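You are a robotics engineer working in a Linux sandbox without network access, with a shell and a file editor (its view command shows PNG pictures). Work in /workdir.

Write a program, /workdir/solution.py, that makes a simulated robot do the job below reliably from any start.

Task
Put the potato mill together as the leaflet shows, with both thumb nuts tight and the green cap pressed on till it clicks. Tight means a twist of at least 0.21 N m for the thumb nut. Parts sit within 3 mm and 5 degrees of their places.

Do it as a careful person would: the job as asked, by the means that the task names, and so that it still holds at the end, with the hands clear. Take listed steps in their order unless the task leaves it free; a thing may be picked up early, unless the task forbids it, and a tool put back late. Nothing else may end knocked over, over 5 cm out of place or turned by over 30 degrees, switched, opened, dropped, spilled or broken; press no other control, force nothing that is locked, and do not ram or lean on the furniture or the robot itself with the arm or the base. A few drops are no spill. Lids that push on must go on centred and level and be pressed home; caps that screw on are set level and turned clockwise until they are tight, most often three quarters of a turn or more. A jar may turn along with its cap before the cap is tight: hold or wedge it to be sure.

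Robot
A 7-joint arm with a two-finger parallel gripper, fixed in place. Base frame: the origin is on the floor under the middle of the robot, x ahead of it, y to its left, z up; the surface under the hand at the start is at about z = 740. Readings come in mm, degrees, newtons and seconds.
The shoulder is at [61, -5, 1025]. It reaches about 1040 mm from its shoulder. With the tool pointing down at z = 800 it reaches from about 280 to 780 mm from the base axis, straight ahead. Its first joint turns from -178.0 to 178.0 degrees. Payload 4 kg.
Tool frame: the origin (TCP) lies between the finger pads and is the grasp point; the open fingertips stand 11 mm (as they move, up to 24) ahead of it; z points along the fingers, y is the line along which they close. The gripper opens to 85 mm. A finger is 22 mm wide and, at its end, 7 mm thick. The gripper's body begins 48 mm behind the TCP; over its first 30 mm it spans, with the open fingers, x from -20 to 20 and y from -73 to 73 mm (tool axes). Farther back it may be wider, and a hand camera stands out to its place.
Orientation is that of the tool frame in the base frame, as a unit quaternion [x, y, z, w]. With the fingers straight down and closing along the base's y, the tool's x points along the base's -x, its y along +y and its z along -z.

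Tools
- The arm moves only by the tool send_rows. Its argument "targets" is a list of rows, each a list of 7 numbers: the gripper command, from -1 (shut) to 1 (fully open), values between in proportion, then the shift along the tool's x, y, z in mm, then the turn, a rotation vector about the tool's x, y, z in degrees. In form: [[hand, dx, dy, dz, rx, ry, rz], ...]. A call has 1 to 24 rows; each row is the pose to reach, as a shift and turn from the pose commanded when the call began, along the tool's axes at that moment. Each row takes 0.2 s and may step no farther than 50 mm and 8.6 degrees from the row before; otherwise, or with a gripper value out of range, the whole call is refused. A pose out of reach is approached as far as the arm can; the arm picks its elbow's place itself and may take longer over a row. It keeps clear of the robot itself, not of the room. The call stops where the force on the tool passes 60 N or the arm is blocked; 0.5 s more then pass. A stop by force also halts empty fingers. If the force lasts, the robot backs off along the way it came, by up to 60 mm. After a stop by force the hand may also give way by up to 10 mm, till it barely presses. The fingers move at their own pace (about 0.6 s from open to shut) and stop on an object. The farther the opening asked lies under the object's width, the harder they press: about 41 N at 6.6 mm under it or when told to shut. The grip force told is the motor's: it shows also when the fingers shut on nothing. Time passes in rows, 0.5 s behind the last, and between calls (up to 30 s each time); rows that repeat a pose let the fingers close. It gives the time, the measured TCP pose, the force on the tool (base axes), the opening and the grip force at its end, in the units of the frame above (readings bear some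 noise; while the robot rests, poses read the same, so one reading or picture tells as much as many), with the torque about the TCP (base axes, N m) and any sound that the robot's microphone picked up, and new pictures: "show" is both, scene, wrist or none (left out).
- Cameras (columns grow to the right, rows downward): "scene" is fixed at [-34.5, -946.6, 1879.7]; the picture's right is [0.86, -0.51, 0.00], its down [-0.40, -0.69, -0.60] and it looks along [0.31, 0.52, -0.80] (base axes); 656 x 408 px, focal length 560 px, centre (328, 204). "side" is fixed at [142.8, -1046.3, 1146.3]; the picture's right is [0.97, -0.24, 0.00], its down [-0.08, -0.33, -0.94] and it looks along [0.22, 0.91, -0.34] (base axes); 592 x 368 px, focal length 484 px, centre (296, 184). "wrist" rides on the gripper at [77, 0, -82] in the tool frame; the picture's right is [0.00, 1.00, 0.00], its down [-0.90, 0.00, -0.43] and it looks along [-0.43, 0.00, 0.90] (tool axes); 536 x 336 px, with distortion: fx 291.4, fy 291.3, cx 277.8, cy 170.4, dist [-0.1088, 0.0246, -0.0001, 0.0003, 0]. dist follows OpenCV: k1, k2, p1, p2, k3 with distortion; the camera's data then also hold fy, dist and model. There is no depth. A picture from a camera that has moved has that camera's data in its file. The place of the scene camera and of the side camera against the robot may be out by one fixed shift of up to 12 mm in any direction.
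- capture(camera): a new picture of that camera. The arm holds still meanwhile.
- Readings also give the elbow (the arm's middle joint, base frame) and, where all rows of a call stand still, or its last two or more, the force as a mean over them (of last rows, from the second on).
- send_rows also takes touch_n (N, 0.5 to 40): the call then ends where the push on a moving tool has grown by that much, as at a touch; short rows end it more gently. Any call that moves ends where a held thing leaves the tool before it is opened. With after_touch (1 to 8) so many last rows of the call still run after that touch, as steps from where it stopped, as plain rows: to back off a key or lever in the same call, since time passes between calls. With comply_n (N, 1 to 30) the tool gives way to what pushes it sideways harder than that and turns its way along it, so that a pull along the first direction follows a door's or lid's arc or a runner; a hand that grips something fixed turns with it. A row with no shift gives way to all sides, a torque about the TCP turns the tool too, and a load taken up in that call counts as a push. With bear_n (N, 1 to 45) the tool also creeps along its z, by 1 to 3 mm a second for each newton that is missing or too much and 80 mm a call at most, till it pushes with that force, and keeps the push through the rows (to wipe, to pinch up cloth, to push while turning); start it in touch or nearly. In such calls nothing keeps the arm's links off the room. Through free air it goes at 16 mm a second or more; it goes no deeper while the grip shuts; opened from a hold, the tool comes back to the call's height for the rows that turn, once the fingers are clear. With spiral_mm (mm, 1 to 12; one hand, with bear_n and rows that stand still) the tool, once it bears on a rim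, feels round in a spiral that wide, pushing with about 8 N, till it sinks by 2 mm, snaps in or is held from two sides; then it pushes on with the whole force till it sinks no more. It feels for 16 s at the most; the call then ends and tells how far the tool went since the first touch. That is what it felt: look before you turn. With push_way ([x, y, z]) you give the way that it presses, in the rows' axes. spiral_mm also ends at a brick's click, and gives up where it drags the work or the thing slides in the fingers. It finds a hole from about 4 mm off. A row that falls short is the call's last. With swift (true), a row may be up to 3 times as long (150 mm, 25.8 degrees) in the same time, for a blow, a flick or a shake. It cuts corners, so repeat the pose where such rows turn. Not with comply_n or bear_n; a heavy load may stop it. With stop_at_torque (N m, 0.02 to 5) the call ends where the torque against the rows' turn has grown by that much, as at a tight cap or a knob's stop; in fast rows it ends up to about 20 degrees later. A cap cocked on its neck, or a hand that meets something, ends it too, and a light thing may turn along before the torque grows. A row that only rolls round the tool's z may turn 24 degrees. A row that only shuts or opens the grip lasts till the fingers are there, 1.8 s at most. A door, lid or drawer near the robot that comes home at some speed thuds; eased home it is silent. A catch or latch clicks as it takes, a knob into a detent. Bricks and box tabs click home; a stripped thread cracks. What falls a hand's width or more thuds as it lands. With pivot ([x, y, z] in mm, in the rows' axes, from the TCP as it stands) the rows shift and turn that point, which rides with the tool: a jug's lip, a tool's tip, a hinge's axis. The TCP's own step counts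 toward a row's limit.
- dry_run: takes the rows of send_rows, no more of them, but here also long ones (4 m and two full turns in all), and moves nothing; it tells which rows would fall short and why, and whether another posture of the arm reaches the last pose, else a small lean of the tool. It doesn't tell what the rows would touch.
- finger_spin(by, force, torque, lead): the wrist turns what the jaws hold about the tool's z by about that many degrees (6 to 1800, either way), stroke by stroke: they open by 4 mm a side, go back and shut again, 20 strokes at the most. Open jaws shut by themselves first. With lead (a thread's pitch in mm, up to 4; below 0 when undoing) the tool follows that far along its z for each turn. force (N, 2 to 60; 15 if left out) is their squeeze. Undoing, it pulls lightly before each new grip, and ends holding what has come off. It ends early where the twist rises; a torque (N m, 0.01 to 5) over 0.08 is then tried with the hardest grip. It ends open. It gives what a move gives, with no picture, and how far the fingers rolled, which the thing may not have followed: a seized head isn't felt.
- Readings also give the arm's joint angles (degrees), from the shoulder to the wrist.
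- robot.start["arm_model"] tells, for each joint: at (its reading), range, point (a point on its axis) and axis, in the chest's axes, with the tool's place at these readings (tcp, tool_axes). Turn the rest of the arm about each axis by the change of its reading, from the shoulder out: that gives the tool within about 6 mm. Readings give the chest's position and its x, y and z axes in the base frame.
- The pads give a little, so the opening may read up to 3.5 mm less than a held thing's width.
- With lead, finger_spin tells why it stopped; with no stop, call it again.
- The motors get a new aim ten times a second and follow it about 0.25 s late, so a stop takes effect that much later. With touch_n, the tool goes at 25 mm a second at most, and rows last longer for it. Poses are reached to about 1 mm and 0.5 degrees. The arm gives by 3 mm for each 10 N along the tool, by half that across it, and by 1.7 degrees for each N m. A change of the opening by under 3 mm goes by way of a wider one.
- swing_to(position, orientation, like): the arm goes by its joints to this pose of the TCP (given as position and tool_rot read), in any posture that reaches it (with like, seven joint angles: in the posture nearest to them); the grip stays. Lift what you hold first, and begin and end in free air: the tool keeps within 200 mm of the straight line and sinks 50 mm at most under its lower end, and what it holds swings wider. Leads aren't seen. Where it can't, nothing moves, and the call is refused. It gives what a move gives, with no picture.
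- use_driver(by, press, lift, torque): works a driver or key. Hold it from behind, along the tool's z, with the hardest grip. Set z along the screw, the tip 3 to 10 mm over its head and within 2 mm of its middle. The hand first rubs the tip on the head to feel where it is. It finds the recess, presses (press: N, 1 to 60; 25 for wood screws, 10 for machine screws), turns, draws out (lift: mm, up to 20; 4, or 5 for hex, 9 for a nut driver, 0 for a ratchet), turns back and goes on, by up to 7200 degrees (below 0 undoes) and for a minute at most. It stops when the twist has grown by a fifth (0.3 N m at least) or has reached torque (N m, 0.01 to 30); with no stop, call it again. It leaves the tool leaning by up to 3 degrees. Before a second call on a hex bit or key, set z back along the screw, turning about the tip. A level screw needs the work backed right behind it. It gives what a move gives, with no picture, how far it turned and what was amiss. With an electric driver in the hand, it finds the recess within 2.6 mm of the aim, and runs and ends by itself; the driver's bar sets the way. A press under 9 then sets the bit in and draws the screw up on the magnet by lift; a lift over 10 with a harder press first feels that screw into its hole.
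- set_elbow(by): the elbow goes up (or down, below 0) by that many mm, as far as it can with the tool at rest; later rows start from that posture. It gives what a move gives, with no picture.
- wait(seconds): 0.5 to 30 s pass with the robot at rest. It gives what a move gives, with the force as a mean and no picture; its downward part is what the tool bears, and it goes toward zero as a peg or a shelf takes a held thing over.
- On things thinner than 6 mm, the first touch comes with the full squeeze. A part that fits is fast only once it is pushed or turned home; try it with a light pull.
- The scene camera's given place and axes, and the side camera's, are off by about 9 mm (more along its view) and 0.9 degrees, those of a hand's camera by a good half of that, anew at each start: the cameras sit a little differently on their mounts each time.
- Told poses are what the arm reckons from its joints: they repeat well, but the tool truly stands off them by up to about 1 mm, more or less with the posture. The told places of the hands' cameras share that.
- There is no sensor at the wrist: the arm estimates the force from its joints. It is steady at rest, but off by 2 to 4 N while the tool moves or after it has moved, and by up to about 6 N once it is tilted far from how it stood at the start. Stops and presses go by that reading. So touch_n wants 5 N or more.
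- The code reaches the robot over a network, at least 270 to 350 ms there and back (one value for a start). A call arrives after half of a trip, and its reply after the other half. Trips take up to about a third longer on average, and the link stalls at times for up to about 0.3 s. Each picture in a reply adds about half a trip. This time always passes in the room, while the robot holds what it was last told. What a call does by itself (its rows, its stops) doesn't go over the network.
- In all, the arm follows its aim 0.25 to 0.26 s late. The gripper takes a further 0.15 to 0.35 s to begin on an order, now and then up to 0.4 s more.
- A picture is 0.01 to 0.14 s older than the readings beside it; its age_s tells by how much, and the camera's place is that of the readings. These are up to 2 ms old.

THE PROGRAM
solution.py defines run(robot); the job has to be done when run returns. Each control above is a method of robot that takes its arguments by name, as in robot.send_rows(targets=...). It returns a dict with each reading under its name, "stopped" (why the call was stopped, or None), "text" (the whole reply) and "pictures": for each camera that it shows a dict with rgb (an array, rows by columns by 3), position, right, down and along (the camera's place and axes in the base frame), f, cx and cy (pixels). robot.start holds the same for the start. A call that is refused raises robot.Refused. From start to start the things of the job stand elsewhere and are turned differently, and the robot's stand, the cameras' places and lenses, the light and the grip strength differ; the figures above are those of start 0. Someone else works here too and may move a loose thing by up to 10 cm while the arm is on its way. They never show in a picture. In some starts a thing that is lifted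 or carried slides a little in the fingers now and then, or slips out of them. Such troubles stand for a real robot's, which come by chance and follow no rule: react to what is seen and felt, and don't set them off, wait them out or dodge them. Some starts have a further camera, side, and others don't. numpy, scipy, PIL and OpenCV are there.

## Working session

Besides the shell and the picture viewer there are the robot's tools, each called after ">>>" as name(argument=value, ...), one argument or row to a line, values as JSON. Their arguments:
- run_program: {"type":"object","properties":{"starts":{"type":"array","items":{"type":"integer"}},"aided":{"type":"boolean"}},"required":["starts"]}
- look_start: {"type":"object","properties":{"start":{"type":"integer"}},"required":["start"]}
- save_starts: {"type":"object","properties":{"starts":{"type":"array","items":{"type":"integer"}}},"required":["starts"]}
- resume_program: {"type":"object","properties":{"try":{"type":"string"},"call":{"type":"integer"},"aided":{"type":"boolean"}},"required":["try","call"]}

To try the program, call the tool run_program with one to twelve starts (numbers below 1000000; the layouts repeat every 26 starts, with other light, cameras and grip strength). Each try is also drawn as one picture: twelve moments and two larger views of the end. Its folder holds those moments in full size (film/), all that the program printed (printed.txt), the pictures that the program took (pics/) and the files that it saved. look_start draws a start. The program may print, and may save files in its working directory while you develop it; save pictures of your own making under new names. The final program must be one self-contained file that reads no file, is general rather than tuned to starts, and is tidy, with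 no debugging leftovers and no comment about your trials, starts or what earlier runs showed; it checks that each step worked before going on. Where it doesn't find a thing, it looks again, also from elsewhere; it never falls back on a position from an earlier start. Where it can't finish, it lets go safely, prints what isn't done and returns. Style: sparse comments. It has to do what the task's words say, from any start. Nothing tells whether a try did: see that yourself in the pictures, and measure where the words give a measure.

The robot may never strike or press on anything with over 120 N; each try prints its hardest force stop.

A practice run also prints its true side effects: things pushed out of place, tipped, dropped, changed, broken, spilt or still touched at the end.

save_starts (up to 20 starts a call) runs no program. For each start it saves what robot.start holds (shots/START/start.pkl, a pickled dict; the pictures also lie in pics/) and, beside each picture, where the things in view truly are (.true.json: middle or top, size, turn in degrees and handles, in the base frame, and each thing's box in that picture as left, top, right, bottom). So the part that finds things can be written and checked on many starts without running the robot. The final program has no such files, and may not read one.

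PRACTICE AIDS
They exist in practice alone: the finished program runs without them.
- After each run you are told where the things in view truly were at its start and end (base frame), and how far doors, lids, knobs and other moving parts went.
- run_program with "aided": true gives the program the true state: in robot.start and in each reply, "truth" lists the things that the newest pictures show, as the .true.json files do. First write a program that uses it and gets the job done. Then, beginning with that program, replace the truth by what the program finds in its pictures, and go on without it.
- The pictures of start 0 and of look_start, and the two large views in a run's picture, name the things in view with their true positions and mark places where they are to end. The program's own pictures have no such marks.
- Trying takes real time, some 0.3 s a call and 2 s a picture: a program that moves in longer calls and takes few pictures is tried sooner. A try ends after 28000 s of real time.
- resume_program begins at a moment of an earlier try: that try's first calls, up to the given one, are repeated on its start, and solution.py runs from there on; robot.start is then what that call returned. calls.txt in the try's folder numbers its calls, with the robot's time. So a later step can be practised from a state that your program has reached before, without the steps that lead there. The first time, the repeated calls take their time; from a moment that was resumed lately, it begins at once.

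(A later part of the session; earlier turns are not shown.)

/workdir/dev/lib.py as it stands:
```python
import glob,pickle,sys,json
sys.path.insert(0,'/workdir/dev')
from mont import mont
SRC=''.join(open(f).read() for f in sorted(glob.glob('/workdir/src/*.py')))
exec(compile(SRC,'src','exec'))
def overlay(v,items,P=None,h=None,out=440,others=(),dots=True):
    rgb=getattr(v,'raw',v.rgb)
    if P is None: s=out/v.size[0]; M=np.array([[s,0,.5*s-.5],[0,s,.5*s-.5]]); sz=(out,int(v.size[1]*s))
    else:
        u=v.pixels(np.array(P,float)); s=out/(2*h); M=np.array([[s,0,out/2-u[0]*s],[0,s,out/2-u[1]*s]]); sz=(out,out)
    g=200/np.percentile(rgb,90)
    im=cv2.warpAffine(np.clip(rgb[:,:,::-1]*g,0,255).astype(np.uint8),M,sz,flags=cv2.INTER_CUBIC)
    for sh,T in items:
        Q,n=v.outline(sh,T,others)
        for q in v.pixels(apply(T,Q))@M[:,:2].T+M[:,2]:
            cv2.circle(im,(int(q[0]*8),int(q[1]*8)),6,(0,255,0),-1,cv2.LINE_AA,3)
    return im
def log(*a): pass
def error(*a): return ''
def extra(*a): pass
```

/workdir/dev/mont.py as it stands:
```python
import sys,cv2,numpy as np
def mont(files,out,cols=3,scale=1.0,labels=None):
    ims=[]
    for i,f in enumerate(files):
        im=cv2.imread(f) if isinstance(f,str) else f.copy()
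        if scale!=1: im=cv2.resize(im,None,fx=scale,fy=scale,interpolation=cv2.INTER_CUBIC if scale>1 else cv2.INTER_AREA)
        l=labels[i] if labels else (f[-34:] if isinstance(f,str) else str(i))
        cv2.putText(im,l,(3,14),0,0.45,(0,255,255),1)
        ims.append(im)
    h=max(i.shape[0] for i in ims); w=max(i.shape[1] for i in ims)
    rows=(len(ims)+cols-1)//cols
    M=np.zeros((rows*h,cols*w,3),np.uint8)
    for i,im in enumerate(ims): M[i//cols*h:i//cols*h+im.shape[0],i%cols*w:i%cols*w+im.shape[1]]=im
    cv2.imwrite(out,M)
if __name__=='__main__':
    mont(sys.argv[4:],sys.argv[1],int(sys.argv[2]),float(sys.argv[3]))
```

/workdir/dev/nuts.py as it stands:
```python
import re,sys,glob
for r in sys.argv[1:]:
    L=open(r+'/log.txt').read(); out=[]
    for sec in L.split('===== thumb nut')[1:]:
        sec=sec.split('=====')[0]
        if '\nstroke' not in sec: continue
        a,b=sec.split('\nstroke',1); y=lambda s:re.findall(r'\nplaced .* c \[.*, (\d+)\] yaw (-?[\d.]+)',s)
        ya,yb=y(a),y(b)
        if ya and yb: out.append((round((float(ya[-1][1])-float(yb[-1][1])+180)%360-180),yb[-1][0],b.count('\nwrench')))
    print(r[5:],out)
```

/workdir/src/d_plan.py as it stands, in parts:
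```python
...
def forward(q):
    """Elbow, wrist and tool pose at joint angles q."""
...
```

```bash
cd /workdir
python dev/nuts.py runs/018_*; for s in 5 18 19; do echo == $s; n=$(grep -n "^wrench" runs/018_start$s/log.txt | tail -1 | cut -d: -f1); sed -n "$((n+1)),$((n+14))p" runs/018_start$s/log.txt | cut -c1-210; done
```

```text
018_start10 [(29, '897', 18), (28, '897', 18)]
018_start11 []
018_start17 [(33, '897', 18), (34, '897', 18)]
018_start18 [(28, '897', 4)]
018_start19 [(26, '897', 5)]
018_start2 [(36, '897', 5), (30, '897', 3)]
018_start21 [(27, '897', 3), (31, '897', 5)]
018_start22 [(26, '897', 3), (28, '897', 4)]
018_start25 []
018_start3 [(25, '897', 18), (25, '897', 18)]
018_start5 [(29, '897', 3), (31, '897', 4)]
018_start9 [(34, '897', 14), (36, '897', 18)]
== 5
  #386 send_rows {'n': 1, 'to': [0.0, 0.0, 0.0, 0.0, 0.0, 0.0, 0.0]} t 912.8 p [49.2, 550.3, 917.7] F [-2, -1, 0] w 43.2 q [60, 64, -83, 74, 63, 91, 46]  
  #387 send_rows {'n': 1, 'to': [0.0, 0.3, 1.3, 0.2, 0.0, 0.1, -1.0]} t 913.9 p [48.8, 552.4, 917.9] F [-1, -1, 0] w 43.2 q [60, 64, -83, 73, 63, 91, 47]  
  #388 send_rows {'n': 7, 'to': [0.0, -0.0, -0.0, -60.0, 0.0, 0.0, 0.0]} t 916.1 p [48.7, 552.2, 977.3] F [-2, 0, 0] w 43.2 q [61, 60, -85, 67, 60, 97, 50]  
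  #389 capture wrist
placed 0.75 [-1.27, -0.72, 0.0] TRUE-est [-0.4, -0.1, -0.3] c [48, 550, 897] yaw -104.0/-2 tilt 0/0.0
===== crank 389 916
plan [('crank', -12, 6)] 0
  #390 send_rows {'n': 1, 'to': [-0.2, 0.0, 0.0, 0.0, 0.0, 0.0, 0.0]} t 918.0 p [48.9, 552.1, 977.2] F [-2, 0, -1] w 35.2 q [61, 60, -85, 67, 60, 97, 50]  
  #391 swing_to {} t 922.7 p [424.5, 475.5, 941.2] F [-2, -1, 0] w 35.2 q [57, 42, -2, 65, 14, 70, 100]  
  #392 send_rows {'n': 5, 'to': [-0.2, 23.5, 0.2, 111.4, -0.2, -0.4, 0.2]} t 924.4 p [431.1, 490.7, 889.5] F [-3, -2, 5] w 41.2 q [57, 45, -2, 70, 15, 61, 96] stopped in row 5: the force on the tool passed its 
TROUBLE the arm was stopped: stopped in row 5: the force on the tool passed its limit at 60 N (the readings are from after the stop); the commanded pose is now the measured one
  #393 send_rows {'n': 1, 'to': [-1.0, 0.0, 0.0, 0.0, 0.0, 0.0, 0.0]} t 930.2 p [432.0, 492.6, 890.8] F [-2, 2, 5] w 35.2 q [57, 45, -2, 69, 15, 61, 97]  stops so far: 1, the hardest at 60 N
  #394 send_rows {'n': 2, 'to': [-1.0, -1.1, 0.2, -5.0, 0.0, 0.0, 0.0]} t 931.7 p [431.7, 489.4, 891.6] F [-3, 0, 2] w 35.2 q [57, 45, -2, 69, 15, 61, 97] stopped in row 2: the held thing left the tool; the com
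  #395 swing_to {} t 940.2 p [329.8, 493.9, 989.3] F [-3, -1, 0] w 35.2 q [79, 27, 1, 95, 44, 50, -53]  stops so far: 1, the hardest at 60 N
== 18
  #319 send_rows {'n': 1, 'to': [0.0, 0.0, 0.0, 0.0, 0.0, 0.0, 0.0]} t 754.6 p [46.5, 482.4, 916.6] F [1, -3, -1] w 43.2 q [53, 58, -82, 89, 58, 84, -12]  
  #320 send_rows {'n': 5, 'to': [0.0, -0.4, 1.0, -0.2, -0.2, 0.2, -56.7]} t 756.7 p [47.7, 482.5, 916.8] F [1, -2, 2] w 43.2 q [53, 66, -93, 89, 66, 93, 40]  
  #321 send_rows {'n': 6, 'to': [0.0, 0.0, 0.0, -60.0, 0.0, 0.0, 0.0]} t 758.8 p [48.2, 482.2, 976.5] F [1, -1, 0] w 43.2 q [53, 61, -96, 83, 62, 98, 43]  
  #322 capture wrist
placed 0.83 [-1.83, 0.38, 0.0] TRUE-est [0.6, 0.4, -0.1] c [46, 483, 897] yaw 84.0/171 tilt 0/0.1
===== thumb nut 322 759
plan [('thumb nut', 12, 5)] 0
  #323 send_rows {'n': 1, 'to': [0.0, 0.0, 0.0, 0.0, 0.0, 0.0, 0.0]} t 760.7 p [48.4, 482.2, 976.4] F [0, -1, 0] w 43.2 q [53, 61, -96, 83, 62, 98, 43]  
  #324 swing_to {} t 766.1 p [518.8, 603.9, 895.3] F [0, -3, 0] w 43.2 q [50, 66, -2, 23, -2, 80, 24]  heard: thud, thud, thud
  #325 send_rows {'n': 3, 'to': [0.0, -13.6, -0.6, 66.3, 0.0, 0.0, 0.2]} t 767.6 p [524.1, 604.5, 854.1] F [3, -9, 29] w 44.0 q [49, 67, -4, 29, -3, 72, 26]  
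  #326 capture wrist
pick thumb nut lean 12.0 cost 4.82 support 0.76 moved 1.27 TRUE-est [0.1, 1.5, -0.5] c [523, 621, 747] yaw 148.0/-105 tilt 0/0.0
  #327 send_rows {'n': 5, 'to': [0.0, -8.2, -3.5, 57.4, -1.1, -1.3, -0.1]} t 769.8 p [530.0, 610.0, 849.8] F [2, -2, 0] w 43.2 q [48, 69, -5, 26, -4, 73, 27] stopped in row 4: the force on the tool passed its l
  #328 send_rows {'n': 3, 'to': [0.0, -13.5, -8.1, 19.7, -2.2, -2.3, -0.2]} t 771.2 p [529.4, 608.8, 851.3] F [15, 6, 19] w 42.4 q [49, 68, -3, 28, -2, 72, 24]  stops so far: 1, the hardest at 65 N
== 19
  #326 send_rows {'n': 1, 'to': [0.0, 0.0, 0.0, 0.0, 0.0, 0.0, 0.0]} t 742.0 p [102.6, 537.1, 915.3] F [-1, 1, 1] w 43.2 q [53, 59, -76, 77, 57, 85, 21]  
  #327 send_rows {'n': 3, 'to': [0.0, 1.2, -0.7, -1.1, 0.3, 0.1, -26.6]} t 743.6 p [101.3, 537.5, 916.9] F [0, 2, 1] w 43.2 q [52, 63, -82, 77, 62, 89, 45]  
  #328 send_rows {'n': 7, 'to': [0.0, 0.0, 0.0, -60.0, 0.0, 0.0, 0.0]} t 745.8 p [100.5, 537.0, 976.3] F [-1, 2, 2] w 43.2 q [54, 58, -84, 71, 59, 95, 48]  
  #329 capture wrist
placed 0.7 [1.1, 1.44, 0.0] TRUE-est [0.2, -0.1, 1.0] c [102, 538, 897] yaw -75.0/176 tilt 0/0.3
===== thumb nut 329 746
plan [('thumb nut', 0, 3)] 0
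  #330 send_rows {'n': 1, 'to': [0.0, 0.0, 0.0, 0.0, 0.0, 0.0, 0.0]} t 747.6 p [100.6, 536.9, 976.0] F [-1, 2, 2] w 43.2 q [54, 58, -84, 71, 59, 95, 48]  
  #331 swing_to {} t 752.4 p [521.8, 414.1, 940.3] F [-2, 2, 1] w 43.2 q [42, 48, -1, 53, 0, 79, -12]  heard: thud, thud
  #332 send_rows {'n': 5, 'to': [0.0, -1.0, -0.1, 113.2, -0.1, -0.3, 0.1]} t 754.2 p [520.5, 423.1, 861.7] F [-12, 1, 46] w 72.0 q [41, 50, -2, 63, 0, 64, -11]  
  #333 capture wrist
pick thumb nut lean 0.0 cost 3.05 support 0.1 moved 3.37 TRUE-est [65.0, -27.5, -0.5] c [587, 389, 747] yaw -137.0/-150 tilt 0/0.0
TROUBLE it is not where it was
  #334 send_rows {'n': 1, 'to': [-1.0, 0.0, 0.0, 0.0, 0.0, 0.0, 0.0]} t 760.6 p [520.8, 423.2, 861.7] F [-10, 2, 46] w 72.0 q [41, 50, -2, 63, 0, 64, -11]  
```

```bash
cd /workdir/dev && export OMP_NUM_THREADS=1 OPENBLAS_NUM_THREADS=1; python - <<'EOF'
from lib import *
for a,b in (([61,60,-85,67,60,97,50],[57,42,-2,65,14,70,100]),([53,61,-96,83,62,98,43],[50,66,-2,23,-2,80,24]),([54,58,-84,71,59,95,48],[42,48,-1,53,0,79,-12])):
    print([forward(q)[2][:3,3].round().astype(int).tolist() for q in np.linspace(a,b,7)])
EOF
cd ..; for s in 3 11 22 25; do echo == $s; grep -v '^  #' runs/018_start$s/log.txt | grep -v "^wrench" | tail -$([ $s = 22 ] && echo 30 || echo 14) | cut -c1-175; done
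```

```text
[[40, 562, 965], [85, 556, 935], [140, 548, 914], [203, 538, 903], [274, 524, 903], [351, 505, 916], [432, 476, 944]]
[[43, 499, 967], [89, 508, 918], [148, 526, 880], [224, 548, 854], [319, 570, 844], [425, 586, 857], [527, 597, 899]]
[[96, 550, 966], [153, 533, 933], [214, 516, 912], [280, 499, 900], [353, 479, 900], [432, 455, 911], [516, 422, 937]]
== 3
mate [60, 42] [0.03, -0.06, 0.0] [-0.0, -0.1, -0.35] TRUE-est [-0.6, 2.5, -0.5] c [262, 555, 872] yaw -96.0/84 tilt 0/0.1
in hand 0.66 0.66 shift [0.02, 0.01, 0.12] turn [-0.01, -0.01, -0.0] TRUE-est [-1.0, 2.3, 1.1] c [261, 555, 942] yaw 61.0/-96 tilt 1/0.2
mate [52, 46] [-0.23, -0.37, 0.0] [0.58, 0.2, -0.76] TRUE-est [-0.5, 3.3, -0.5] c [262, 555, 872] yaw -96.0/83 tilt 0/0.5
down left 0.04 rise 11.5 [0.07, 0.1] [-1.9, 2.4, 0.9]
placed 0.39 [-0.24, 0.69, 0.0] TRUE-est [-1.4, 5.0, 0.5] c [261, 557, 918] yaw 62.0/-96 tilt 3/0.1
TROUBLE it does not show in its place
base now [-0.01, -1.11, 0.0] TRUE-est [-0.8, 3.1, 0.0] c [262, 555, 821] yaw -96.0/84 tilt 0/0.1
seated? [-0.2, 0.11, -0.23] 0.31
base now [-0.35, 0.75, 0.0] TRUE-est [-0.5, 2.3, 0.0] c [262, 555, 821] yaw -96.0/84 tilt 0/0.1
base now [-0.38, 0.15, 0.0] TRUE-est [-0.1, 2.2, 0.0] c [262, 555, 821] yaw -96.0/84 tilt 0/0.1
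base now [0.49, -0.17, 0.0] TRUE-est [-0.6, 2.3, 0.0] c [262, 555, 821] yaw -96.0/84 tilt 0/0.1
base now [-0.45, -0.02, 0.0] TRUE-est [-0.1, 2.3, 0.0] c [262, 555, 821] yaw -96.0/84 tilt 0/0.1
FAILED it was not found 616 1466
real 2609.81 cpu 108.6 sim 1469.2
== 11
in hand 0.49 0.49 shift [0.04, 0.07, -0.06] turn [-0.07, 0.13, 0.14] TRUE-est [2.4, 0.5, 0.1] c [413, -164, 938] yaw 86.0/-89 tilt 1/0.4
mate [62, 54] [-0.16, -0.08, -0.03] [0.0, 0.0, 0.03] TRUE-est [1.4, 0.3, -0.2] c [411, -164, 821] yaw -89.0/91 tilt 0/0.2
down left 24.58 rise 42.0 [0.71, -0.57] [2.7, 1.2, 4.0]
TROUBLE it slipped out of the fingers
base now [-0.69, 0.99, 0.0] TRUE-est [2.0, -0.7, -0.2] c [411, -164, 821] yaw -89.0/91 tilt 0/0.2
seated? [-0.44, -0.1, -0.91] 0.25
base now [0.24, 0.32, 0.0] TRUE-est [1.8, -1.0, -0.2] c [411, -164, 821] yaw -89.0/91 tilt 0/0.2
base now [-0.1, 0.02, 0.0] TRUE-est [1.9, -1.0, -0.2] c [411, -164, 821] yaw -89.0/91 tilt 0/0.2
base now [0.01, -0.01, 0.0] TRUE-est [1.9, -1.0, -0.2] c [411, -164, 821] yaw -89.0/91 tilt 0/0.2
base now [-0.07, 0.22, 0.0] TRUE-est [2.0, -1.2, -0.2] c [411, -164, 821] yaw -89.0/91 tilt 0/0.2
found bridge [9.73, 0.64] TRUE-est [60.8, 9.3, 137.0] c [411, -164, 883] yaw 71.0/91 tilt 0/0.0
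base now [0.06, -0.21, 0.0] TRUE-est [1.9, -1.0, -0.2] c [411, -164, 821] yaw -89.0/91 tilt 0/0.2
FAILED it was not found 381 818
real 1115.8 cpu 86.91 sim 820.9
== 22
down left 23.75 rise 25.5 [-0.09, 0.82] [-0.5, 0.1, 1.2]
in hand 0.88 0.88 shift [-0.13, -0.03, 0.26] turn [0.08, 0.03, 0.09] TRUE-est [-1.9, 1.7, 2.6] c [121, 493, 959] yaw -93.0/-93 tilt 1/0.1
mate [48, 33] [0.44, -0.22, 0.0] [0.02, 0.82, 1.32] TRUE-est [-2.9, -0.5, -0.2] c [121, 490, 872] yaw 88.0/89 tilt 2/0.8
down left 22.13 rise 25.5 [-0.32, 2.72] [-0.5, -0.3, -0.6]
in hand 0.8 0.8 shift [-0.56, 0.01, 0.49] turn [0.11, -0.12, -0.18] TRUE-est [-2.0, 3.2, 4.1] c [122, 493, 960] yaw -92.0/-91 tilt 5/0.0
mate [92, 62] [0.01, -0.02, 0.0] [-0.12, 0.25, 1.26] TRUE-est [-3.1, -0.6, 0.8] c [121, 490, 873] yaw 88.0/90 tilt 2/1.1
down left 19.83 rise 25.5 [-0.29, 0.62] [-1.1, -1.4, -2.4]
TROUBLE it does not go on
in hand 0.77 0.77 shift [-0.84, -0.37, 0.09] turn [-0.17, -0.08, 0.36] TRUE-est [2.3, 2.2, 4.8] c [572, 646, 805] yaw -154.0/-154 tilt 7/0.1
base now [-0.0, 0.01, 0.0] TRUE-est [-1.7, 1.1, 0.3] c [120, 490, 821] yaw -91.0/89 tilt 0/0.0
plan [('crank', 36, 23)] 0
pick crank lean 36.0 cost 23.06 support 0.85 moved 2.96 TRUE-est [-1.3, 1.2, 0.0] c [572, 647, 765] yaw -155.0/-155 tilt 0/0.0
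width 20.7 21.4
in hand 0.45 0.45 shift [0.07, -0.42, 0.08] turn [0.05, -0.04, -0.05] TRUE-est [26.3, 20.6, -52.1] c [177, 527, 915] yaw -43.0/-90 tilt 58/0.1
mate [0, 0] [0.0, 0.0, 0.0] [0.0, 0.0, 0.0] TRUE-est [-3.1, -0.6, -0.2] c [121, 490, 872] yaw 88.0/90 tilt 1/1.1
TROUBLE it slipped out of the fingers
base now [0.21, 0.16, 0.0] TRUE-est [-1.9, 1.0, 0.3] c [120, 490, 821] yaw -91.0/89 tilt 0/0.0
seated? [0.96, 0.86, -0.46] 0.13
found crank [38.08, 0.75] TRUE-est [-1.1, -2.0, 9.2] c [231, 553, 760] yaw 179.0/177 tilt 88/90.0
base now [-0.6, -0.46, 0.0] TRUE-est [-1.3, 1.4, 0.3] c [120, 490, 821] yaw -91.0/89 tilt 0/0.0
base now [0.12, 0.52, 0.0] TRUE-est [-1.4, 0.9, 0.3] c [120, 490, 821] yaw -91.0/89 tilt 0/0.0
base now [-0.26, -0.15, 0.0] TRUE-est [-1.2, 1.0, 0.3] c [120, 490, 821] yaw -91.0/89 tilt 0/0.0
found crank [19.0, 0.66] TRUE-est [-1.0, 1.2, 9.2] c [231, 553, 760] yaw 179.0/180 tilt 88/90.0
base now [0.1, -0.36, 0.0] TRUE-est [-1.3, 1.4, 0.3] c [120, 490, 821] yaw -91.0/89 tilt 0/0.0
base now [0.18, 0.39, 0.0] TRUE-est [-1.5, 1.0, 0.3] c [120, 490, 821] yaw -91.0/89 tilt 0/0.0
base now [-0.14, 0.05, 0.0] TRUE-est [-1.3, 1.0, 0.3] c [120, 490, 821] yaw -91.0/89 tilt 0/0.0
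found crank [19.78, 0.66] TRUE-est [-1.0, 1.0, 9.2] c [231, 553, 760] yaw 179.0/180 tilt 88/90.0
base now [0.2, -0.3, 0.0] TRUE-est [-1.5, 1.3, 0.3] c [120, 490, 821] yaw -91.0/89 tilt 0/0.0
FAILED it was not found 544 1376
real 2156.99 cpu 248.12 sim 1383.2
== 25
base now [-0.47, -0.9, 0.0] TRUE-est [-0.6, 1.9, 0.5] c [142, 507, 821] yaw 9.0/9 tilt 0/0.2
found bowl [61.53, 0.75] TRUE-est [-1.8, 1.4, 0.0] c [-98, 380, 766] yaw -79.0/0 tilt 0/0.0
base now [0.72, 0.94, 0.0] TRUE-est [-1.4, 0.9, 0.5] c [142, 507, 821] yaw 9.0/9 tilt 0/0.2
base now [-1.02, -1.03, 0.0] TRUE-est [-0.3, 1.9, 0.5] c [142, 507, 821] yaw 9.0/9 tilt 0/0.2
found bowl [72.23, 0.8] TRUE-est [-1.8, 1.7, 0.0] c [-98, 380, 766] yaw -79.0/0 tilt 0/0.0
base now [0.87, 1.03, 0.0] TRUE-est [-1.2, 0.9, 0.5] c [142, 507, 821] yaw 9.0/9 tilt 0/0.2
base now [-0.67, -0.82, 0.0] TRUE-est [-0.5, 1.7, 0.5] c [142, 507, 821] yaw 9.0/9 tilt 0/0.2
found bowl [60.23, 0.74] TRUE-est [-1.7, 1.4, 0.0] c [-98, 380, 766] yaw -79.0/0 tilt 0/0.0
base now [0.61, 0.88, 0.0] TRUE-est [-1.1, 0.9, 0.5] c [142, 507, 821] yaw 9.0/9 tilt 0/0.2
base now [-0.96, -1.28, 0.0] TRUE-est [-0.2, 2.1, 0.5] c [142, 507, 821] yaw 9.0/9 tilt 0/0.2
found bowl [71.57, 0.79] TRUE-est [-1.8, 1.7, 0.0] c [-98, 380, 766] yaw -79.0/0 tilt 0/0.0
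base now [1.22, 1.3, 0.0] TRUE-est [-1.4, 0.8, 0.5] c [142, 507, 821] yaw 9.0/9 tilt 0/0.2
FAILED it was not found 209 529
real 860.02 cpu 102.63 sim 532.7
```

```bash
cd /workdir; sed -n '/===== bridge/,/TROUBLE/p' runs/018_start11/log.txt | cut -c1-200 | sed 's/ q \[[^]]*\]//' | head -42; sed -n '/===== crank/,/TROUBLE/p' runs/018_start22/log.txt | grep -v "send_rows {'n\|swing" | cut -c1-175 | sed 's/ q \[[^]]*\]//' | head -34
```

```text
===== bridge 260 537
plan [('bridge', -36, 12)] 0
  #261 send_rows {'n': 1, 'to': [0.1, 0.0, 0.0, 0.0, 0.0, 0.0, 0.0]} t 539.0 p [394.0, -158.4, 940.4] F [2, 0, 0] w 47.9  
  #262 send_rows {'n': 3, 'to': [0.1, 7.5, 0.1, -35.2, 0.0, 0.0, 0.0]} t 540.5 p [393.5, -158.5, 976.5] F [3, -1, 0] w 47.9  
  #263 swing_to {} t 544.0 p [275.7, -201.6, 976.1] F [2, -1, 2] w 47.9  
  #264 send_rows {'n': 6, 'to': [0.1, 93.6, 1.1, 128.7, -0.2, 0.0, 0.1]} t 546.1 p [274.1, -200.8, 817.0] F [1, -1, 3] w 47.9  
  #265 capture wrist
pick bridge lean -36.0 cost 11.87 support 0.88 moved 0.68 TRUE-est [0.9, -0.4, 0.0] c [296, -156, 746] yaw -84.0/96 tilt 0/0.0
  #266 send_rows {'n': 4, 'to': [0.1, 0.2, -1.5, 32.4, 0.2, -0.1, 0.1]} t 548.3 p [283.3, -184.6, 790.6] F [2, -2, 4] w 47.9  
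  #267 send_rows {'touch_n': 9, 'n': 9, 'to': [0.1, -0.2, 0.3, 28.2, 0.0, -0.0, -0.4]} t 550.9 p [290.5, -169.1, 768.6] F [2, -2, 3] w 47.9  
  #268 send_rows {'n': 1, 'to': [-1.0, 0.0, 0.0, 0.0, 0.0, 0.0, 0.0]} t 552.9 p [290.1, -168.6, 769.6] F [2, -1, 6] w 33.3  
width 33.3 34
  #269 send_rows {'n': 5, 'to': [-1.0, -20.7, -0.1, -28.3, 0.0, 0.0, 0.0]} t 554.7 p [289.9, -168.9, 803.5] F [1, -1, -1] w 33.3  
  #270 send_rows {'n': 10, 'to': [-1.0, -131.6, 24.1, -171.7, 0.0, 0.0, 0.0]} t 558.9 p [269.6, -153.9, 1019.2] F [2, -2, 0] w 33.3  
  #271 swing_to {} t 564.4 p [417.7, -148.9, 1019.5] F [0, -1, 0] w 33.3  
  #272 send_rows {'n': 3, 'to': [-1.0, 28.0, 0.1, 39.2, 0.1, 0.0, 0.1]} t 565.8 p [417.2, -149.7, 971.1] F [3, 1, 0] w 33.3  
  #273 capture wrist
in hand 0.49 0.49 shift [0.14, -0.02, -0.44] turn [-0.03, -0.08, 0.11] TRUE-est [1.4, 0.6, 0.2] c [410, -162, 948] yaw 86.0/-89 tilt 0/0.2
mate [29, 26] [0.38, -1.57, 0.39] [-0.0, 0.0, 0.15] TRUE-est [1.2, 0.2, -0.2] c [411, -164, 821] yaw -89.0/91 tilt 0/0.2
  #274 send_rows {'n': 2, 'to': [-1.0, 4.9, 1.6, 8.2, -0.1, 0.2, -0.2]} t 568.1 p [418.4, -151.8, 961.7] F [2, 0, -1] w 33.3  
  #275 capture wrist
in hand 0.48 0.48 shift [0.11, -0.04, -0.23] turn [0.11, 0.01, 0.14] TRUE-est [2.1, 0.7, -0.1] c [412, -163, 938] yaw 86.0/-89 tilt 0/0.2
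mate [48, 43] [0.05, -0.07, 0.04] [-0.0, -0.01, -0.07] TRUE-est [1.2, 0.2, -0.2] c [411, -164, 821] yaw -89.0/91 tilt 0/0.2
  #276 send_rows {'n': 3, 'to': [-1.0, 4.1, -0.0, 6.7, -0.1, 0.1, -0.3]} t 570.7 p [417.7, -151.7, 953.8] F [2, -1, 1] w 33.3  
  #277 send_rows {'touch_n': 10, 'n': 8, 'to': [-1.0, 6.1, 0.6, 9.1, 0.4, -0.4, 0.1]} t 573.1 p [418.2, -152.0, 943.0] F [2, 0, -2] w 33.3  
  #278 send_rows {'touch_n': 18, 'n': 7, 'to': [-1.0, 16.9, 0.1, 23.7, -0.1, 0.1, -0.2]} t 575.0 p [418.6, -152.2, 931.7] F [1, -1, 2] w 33.3 stopped in row 5: the force 
down left 23.85 rise 42.0 [0.52, 0.11] [1.1, -1.1, 1.8]
  #279 send_rows {'n': 7, 'to': [-1.0, -17.8, -0.2, -24.2, 0.0, 0.0, 0.0]} t 577.2 p [417.7, -152.6, 962.1] F [0, 0, -2] w 33.3  
  #280 send_rows {'n': 2, 'to': [-1.0, 0.5, 0.2, -0.1, -0.4, 0.3, -0.0]} t 578.5 p [418.9, -152.1, 961.2] F [0, 1, -1] w 33.3  
  #281 capture wrist
in hand 0.49 0.49 shift [0.04, 0.07, -0.06] turn [-0.07, 0.13, 0.14] TRUE-est [2.4, 0.5, 0.1] c [413, -164, 938] yaw 86.0/-89 tilt 1/0.4
mate [62, 54] [-0.16, -0.08, -0.03] [0.0, 0.0, 0.03] TRUE-est [1.4, 0.3, -0.2] c [411, -164, 821] yaw -89.0/91 tilt 0/0.2
  #282 send_rows {'n': 3, 'to': [-1.0, 4.4, -1.0, 6.4, 0.1, -0.3, 0.1]} t 581.1 p [417.3, -151.8, 953.5] F [3, 1, 1] w 33.3  
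  #283 send_rows {'touch_n': 10, 'n': 8, 'to': [-1.0, 6.8, 0.5, 8.8, 0.1, -0.2, -0.3]} t 583.6 p [418.3, -151.8, 942.6] F [1, 2, -1] w 33.3  
  #284 send_rows {'touch_n': 18, 'n': 7, 'to': [-1.0, 17.2, -0.3, 23.6, -0.1, 0.2, -0.3]} t 585.5 p [418.6, -152.3, 932.0] F [3, 1, 4] w 33.3 stopped in row 5: the force 
down left 24.58 rise 42.0 [0.71, -0.57] [2.7, 1.2, 4.0]
  #285 send_rows {'n': 6, 'to': [-1.0, -17.4, -0.1, -23.6, 0.0, 0.0, 0.0]} t 586.9 p [418.4, -151.4, 940.5] F [1, 0, 0] w 0.0 stopped in row 3: the held thing left the to
TROUBLE it slipped out of the fingers
===== crank 368 843
plan [('crank', 24, 6)] 0
  #372 capture wrist
pick crank lean 24.0 cost 6.27 support 0.87 moved 0.64 TRUE-est [-0.6, 0.9, 0.0] c [571, 645, 765] yaw -154.0/-154 tilt 0/0.0
  #374 send_rows {'touch_n': 9, 'n': 9, 'to': [-0.2, -1.2, 0.4, 28.4, -0.2, -0.3, -0.0]} t 857.1 p [561.1, 639.8, 768.0] F [0, 0, 0] w 35.5  
width 21.8 21.5
  #379 capture wrist
in hand 0.79 0.79 shift [-0.56, 0.42, 0.18] turn [0.09, 0.17, -0.01] TRUE-est [-1.4, 1.3, 1.1] c [152, 490, 967] yaw -92.0/-92 tilt 0/0.3
mate [109, 60] [0.12, 0.59, 0.0] [0.05, -0.37, 0.03] TRUE-est [-1.6, -0.6, -0.2] c [121, 490, 872] yaw 89.0/88 tilt 1/0.2
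  #382 capture wrist
in hand 0.88 0.88 shift [-0.42, 0.36, 0.43] turn [0.23, -0.01, -0.2] TRUE-est [-1.9, 1.7, 1.2] c [122, 492, 957] yaw -92.0/-92 tilt 1/0.3
mate [51, 41] [0.26, -0.08, 0.0] [-0.05, -0.17, 0.95] TRUE-est [-1.7, -0.6, -0.2] c [121, 490, 872] yaw 89.0/89 tilt 1/0.3
  #384 send_rows {'touch_n': 10, 'n': 8, 'to': [-1.0, -4.4, 0.2, 9.7, 0.3, 0.0, 0.2]} t 875.9 p [120.4, 481.5, 948.2] F [-1, 0, 0] w 21.8 stopp
down left 24.26 rise 25.5 [0.39, 0.05] [-1.3, -0.2, 0.3]
  #387 capture wrist
in hand 0.88 0.88 shift [-0.2, -0.04, 0.31] turn [0.15, -0.01, 0.04] TRUE-est [-2.3, 1.8, 1.7] c [120, 492, 958] yaw -91.0/-91 tilt 0/0.2
mate [53, 38] [-0.08, 0.07, 0.0] [-0.12, 0.18, -2.06] TRUE-est [-1.8, -0.7, -0.2] c [121, 490, 872] yaw 88.0/87 tilt 1/0.0
  #389 send_rows {'touch_n': 10, 'n': 8, 'to': [-1.0, -4.7, -0.1, 9.8, 0.1, -0.1, -0.0]} t 883.9 p [120.1, 482.6, 948.2] F [0, 0, 1] w 21.8 stop
down left 23.75 rise 25.5 [-0.09, 0.82] [-0.5, 0.1, 1.2]
  #392 capture wrist
in hand 0.88 0.88 shift [-0.13, -0.03, 0.26] turn [0.08, 0.03, 0.09] TRUE-est [-1.9, 1.7, 2.6] c [121, 493, 959] yaw -93.0/-93 tilt 1/0.1
mate [48, 33] [0.44, -0.22, 0.0] [0.02, 0.82, 1.32] TRUE-est [-2.9, -0.5, -0.2] c [121, 490, 872] yaw 88.0/89 tilt 2/0.8
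  #394 send_rows {'touch_n': 10, 'n': 9, 'to': [-1.0, -5.0, -0.1, 10.2, -0.1, -0.1, -0.0]} t 891.9 p [121.3, 482.6, 948.1] F [-1, -1, 7] w 21.8
  #395 send_rows {'touch_n': 18, 'n': 5, 'to': [-1.0, -6.9, 0.9, 16.1, -0.1, -0.4, -0.1]} t 893.6 p [122.0, 485.6, 946.7] F [0, 0, -1] w 21.8 s
down left 22.13 rise 25.5 [-0.32, 2.72] [-0.5, -0.3, -0.6]
  #398 capture wrist
in hand 0.8 0.8 shift [-0.56, 0.01, 0.49] turn [0.11, -0.12, -0.18] TRUE-est [-2.0, 3.2, 4.1] c [122, 493, 960] yaw -92.0/-91 tilt 5/0.0
mate [92, 62] [0.01, -0.02, 0.0] [-0.12, 0.25, 1.26] TRUE-est [-3.1, -0.6, 0.8] c [121, 490, 873] yaw 88.0/90 tilt 2/1.1
  #400 send_rows {'touch_n': 10, 'n': 8, 'to': [-1.0, -4.5, -0.6, 10.2, -0.0, 0.0, 0.2]} t 901.6 p [121.7, 481.3, 946.4] F [-2, -1, 2] w 21.8  
  #401 send_rows {'touch_n': 18, 'n': 5, 'to': [-1.0, -6.8, -0.0, 13.8, 0.2, -0.1, -0.2]} t 903.5 p [121.5, 481.3, 944.9] F [-1, -1, -2] w 21.8 
down left 19.83 rise 25.5 [-0.29, 0.62] [-1.1, -1.4, -2.4]
TROUBLE it does not go on
```

```bash
cd /workdir && wc -l src/*.py dev/*.py && cat build.sh
```

```text
   216 src/a_geom.py
   203 src/b_parts.py
   133 src/c_view.py
   246 src/d_plan.py
    98 src/e_arm.py
   200 src/f_find.py
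   543 src/g_job.py
    26 dev/base0.py
    13 dev/cam0.py
    11 dev/data.py
    53 dev/exp1.py
    30 dev/exp2.py
    22 dev/findtest.py
    25 dev/handtest.py
    30 dev/hook.py
    12 dev/inhand.py
    24 dev/lay.py
    20 dev/lib.py
    30 dev/meas1.py
    80 dev/meas2.py
    11 dev/meas3.py
    50 dev/meas4.py
    51 dev/meas5.py
    16 dev/mont.py
    10 dev/nuts.py
    20 dev/plan_map.py
    25 dev/plantest.py
    14 dev/prep.py
    52 dev/run_aided.py
    48 dev/run_dev.py
    14 dev/run_survey.py
    17 dev/s2.py
     8 dev/show.py
    17 dev/state.py
     8 dev/sub.py
    12 dev/survey.py
    12 dev/t1.py
     6 dev/t10.py
    12 dev/t2.py
    13 dev/t3.py
    12 dev/t4.py
    16 dev/t5.py
    21 dev/t6.py
     5 dev/t7.py
    24 dev/t8.py
    10 dev/t9.py
     5 dev/trace.py
    13 dev/world.py
  2537 total
#!/bin/bash
# build.sh [extra dev files...] -> solution.py
cd /workdir; cat src/*.py "$@" > solution.py; python -m py_compile solution.py && wc -l solution.py
```

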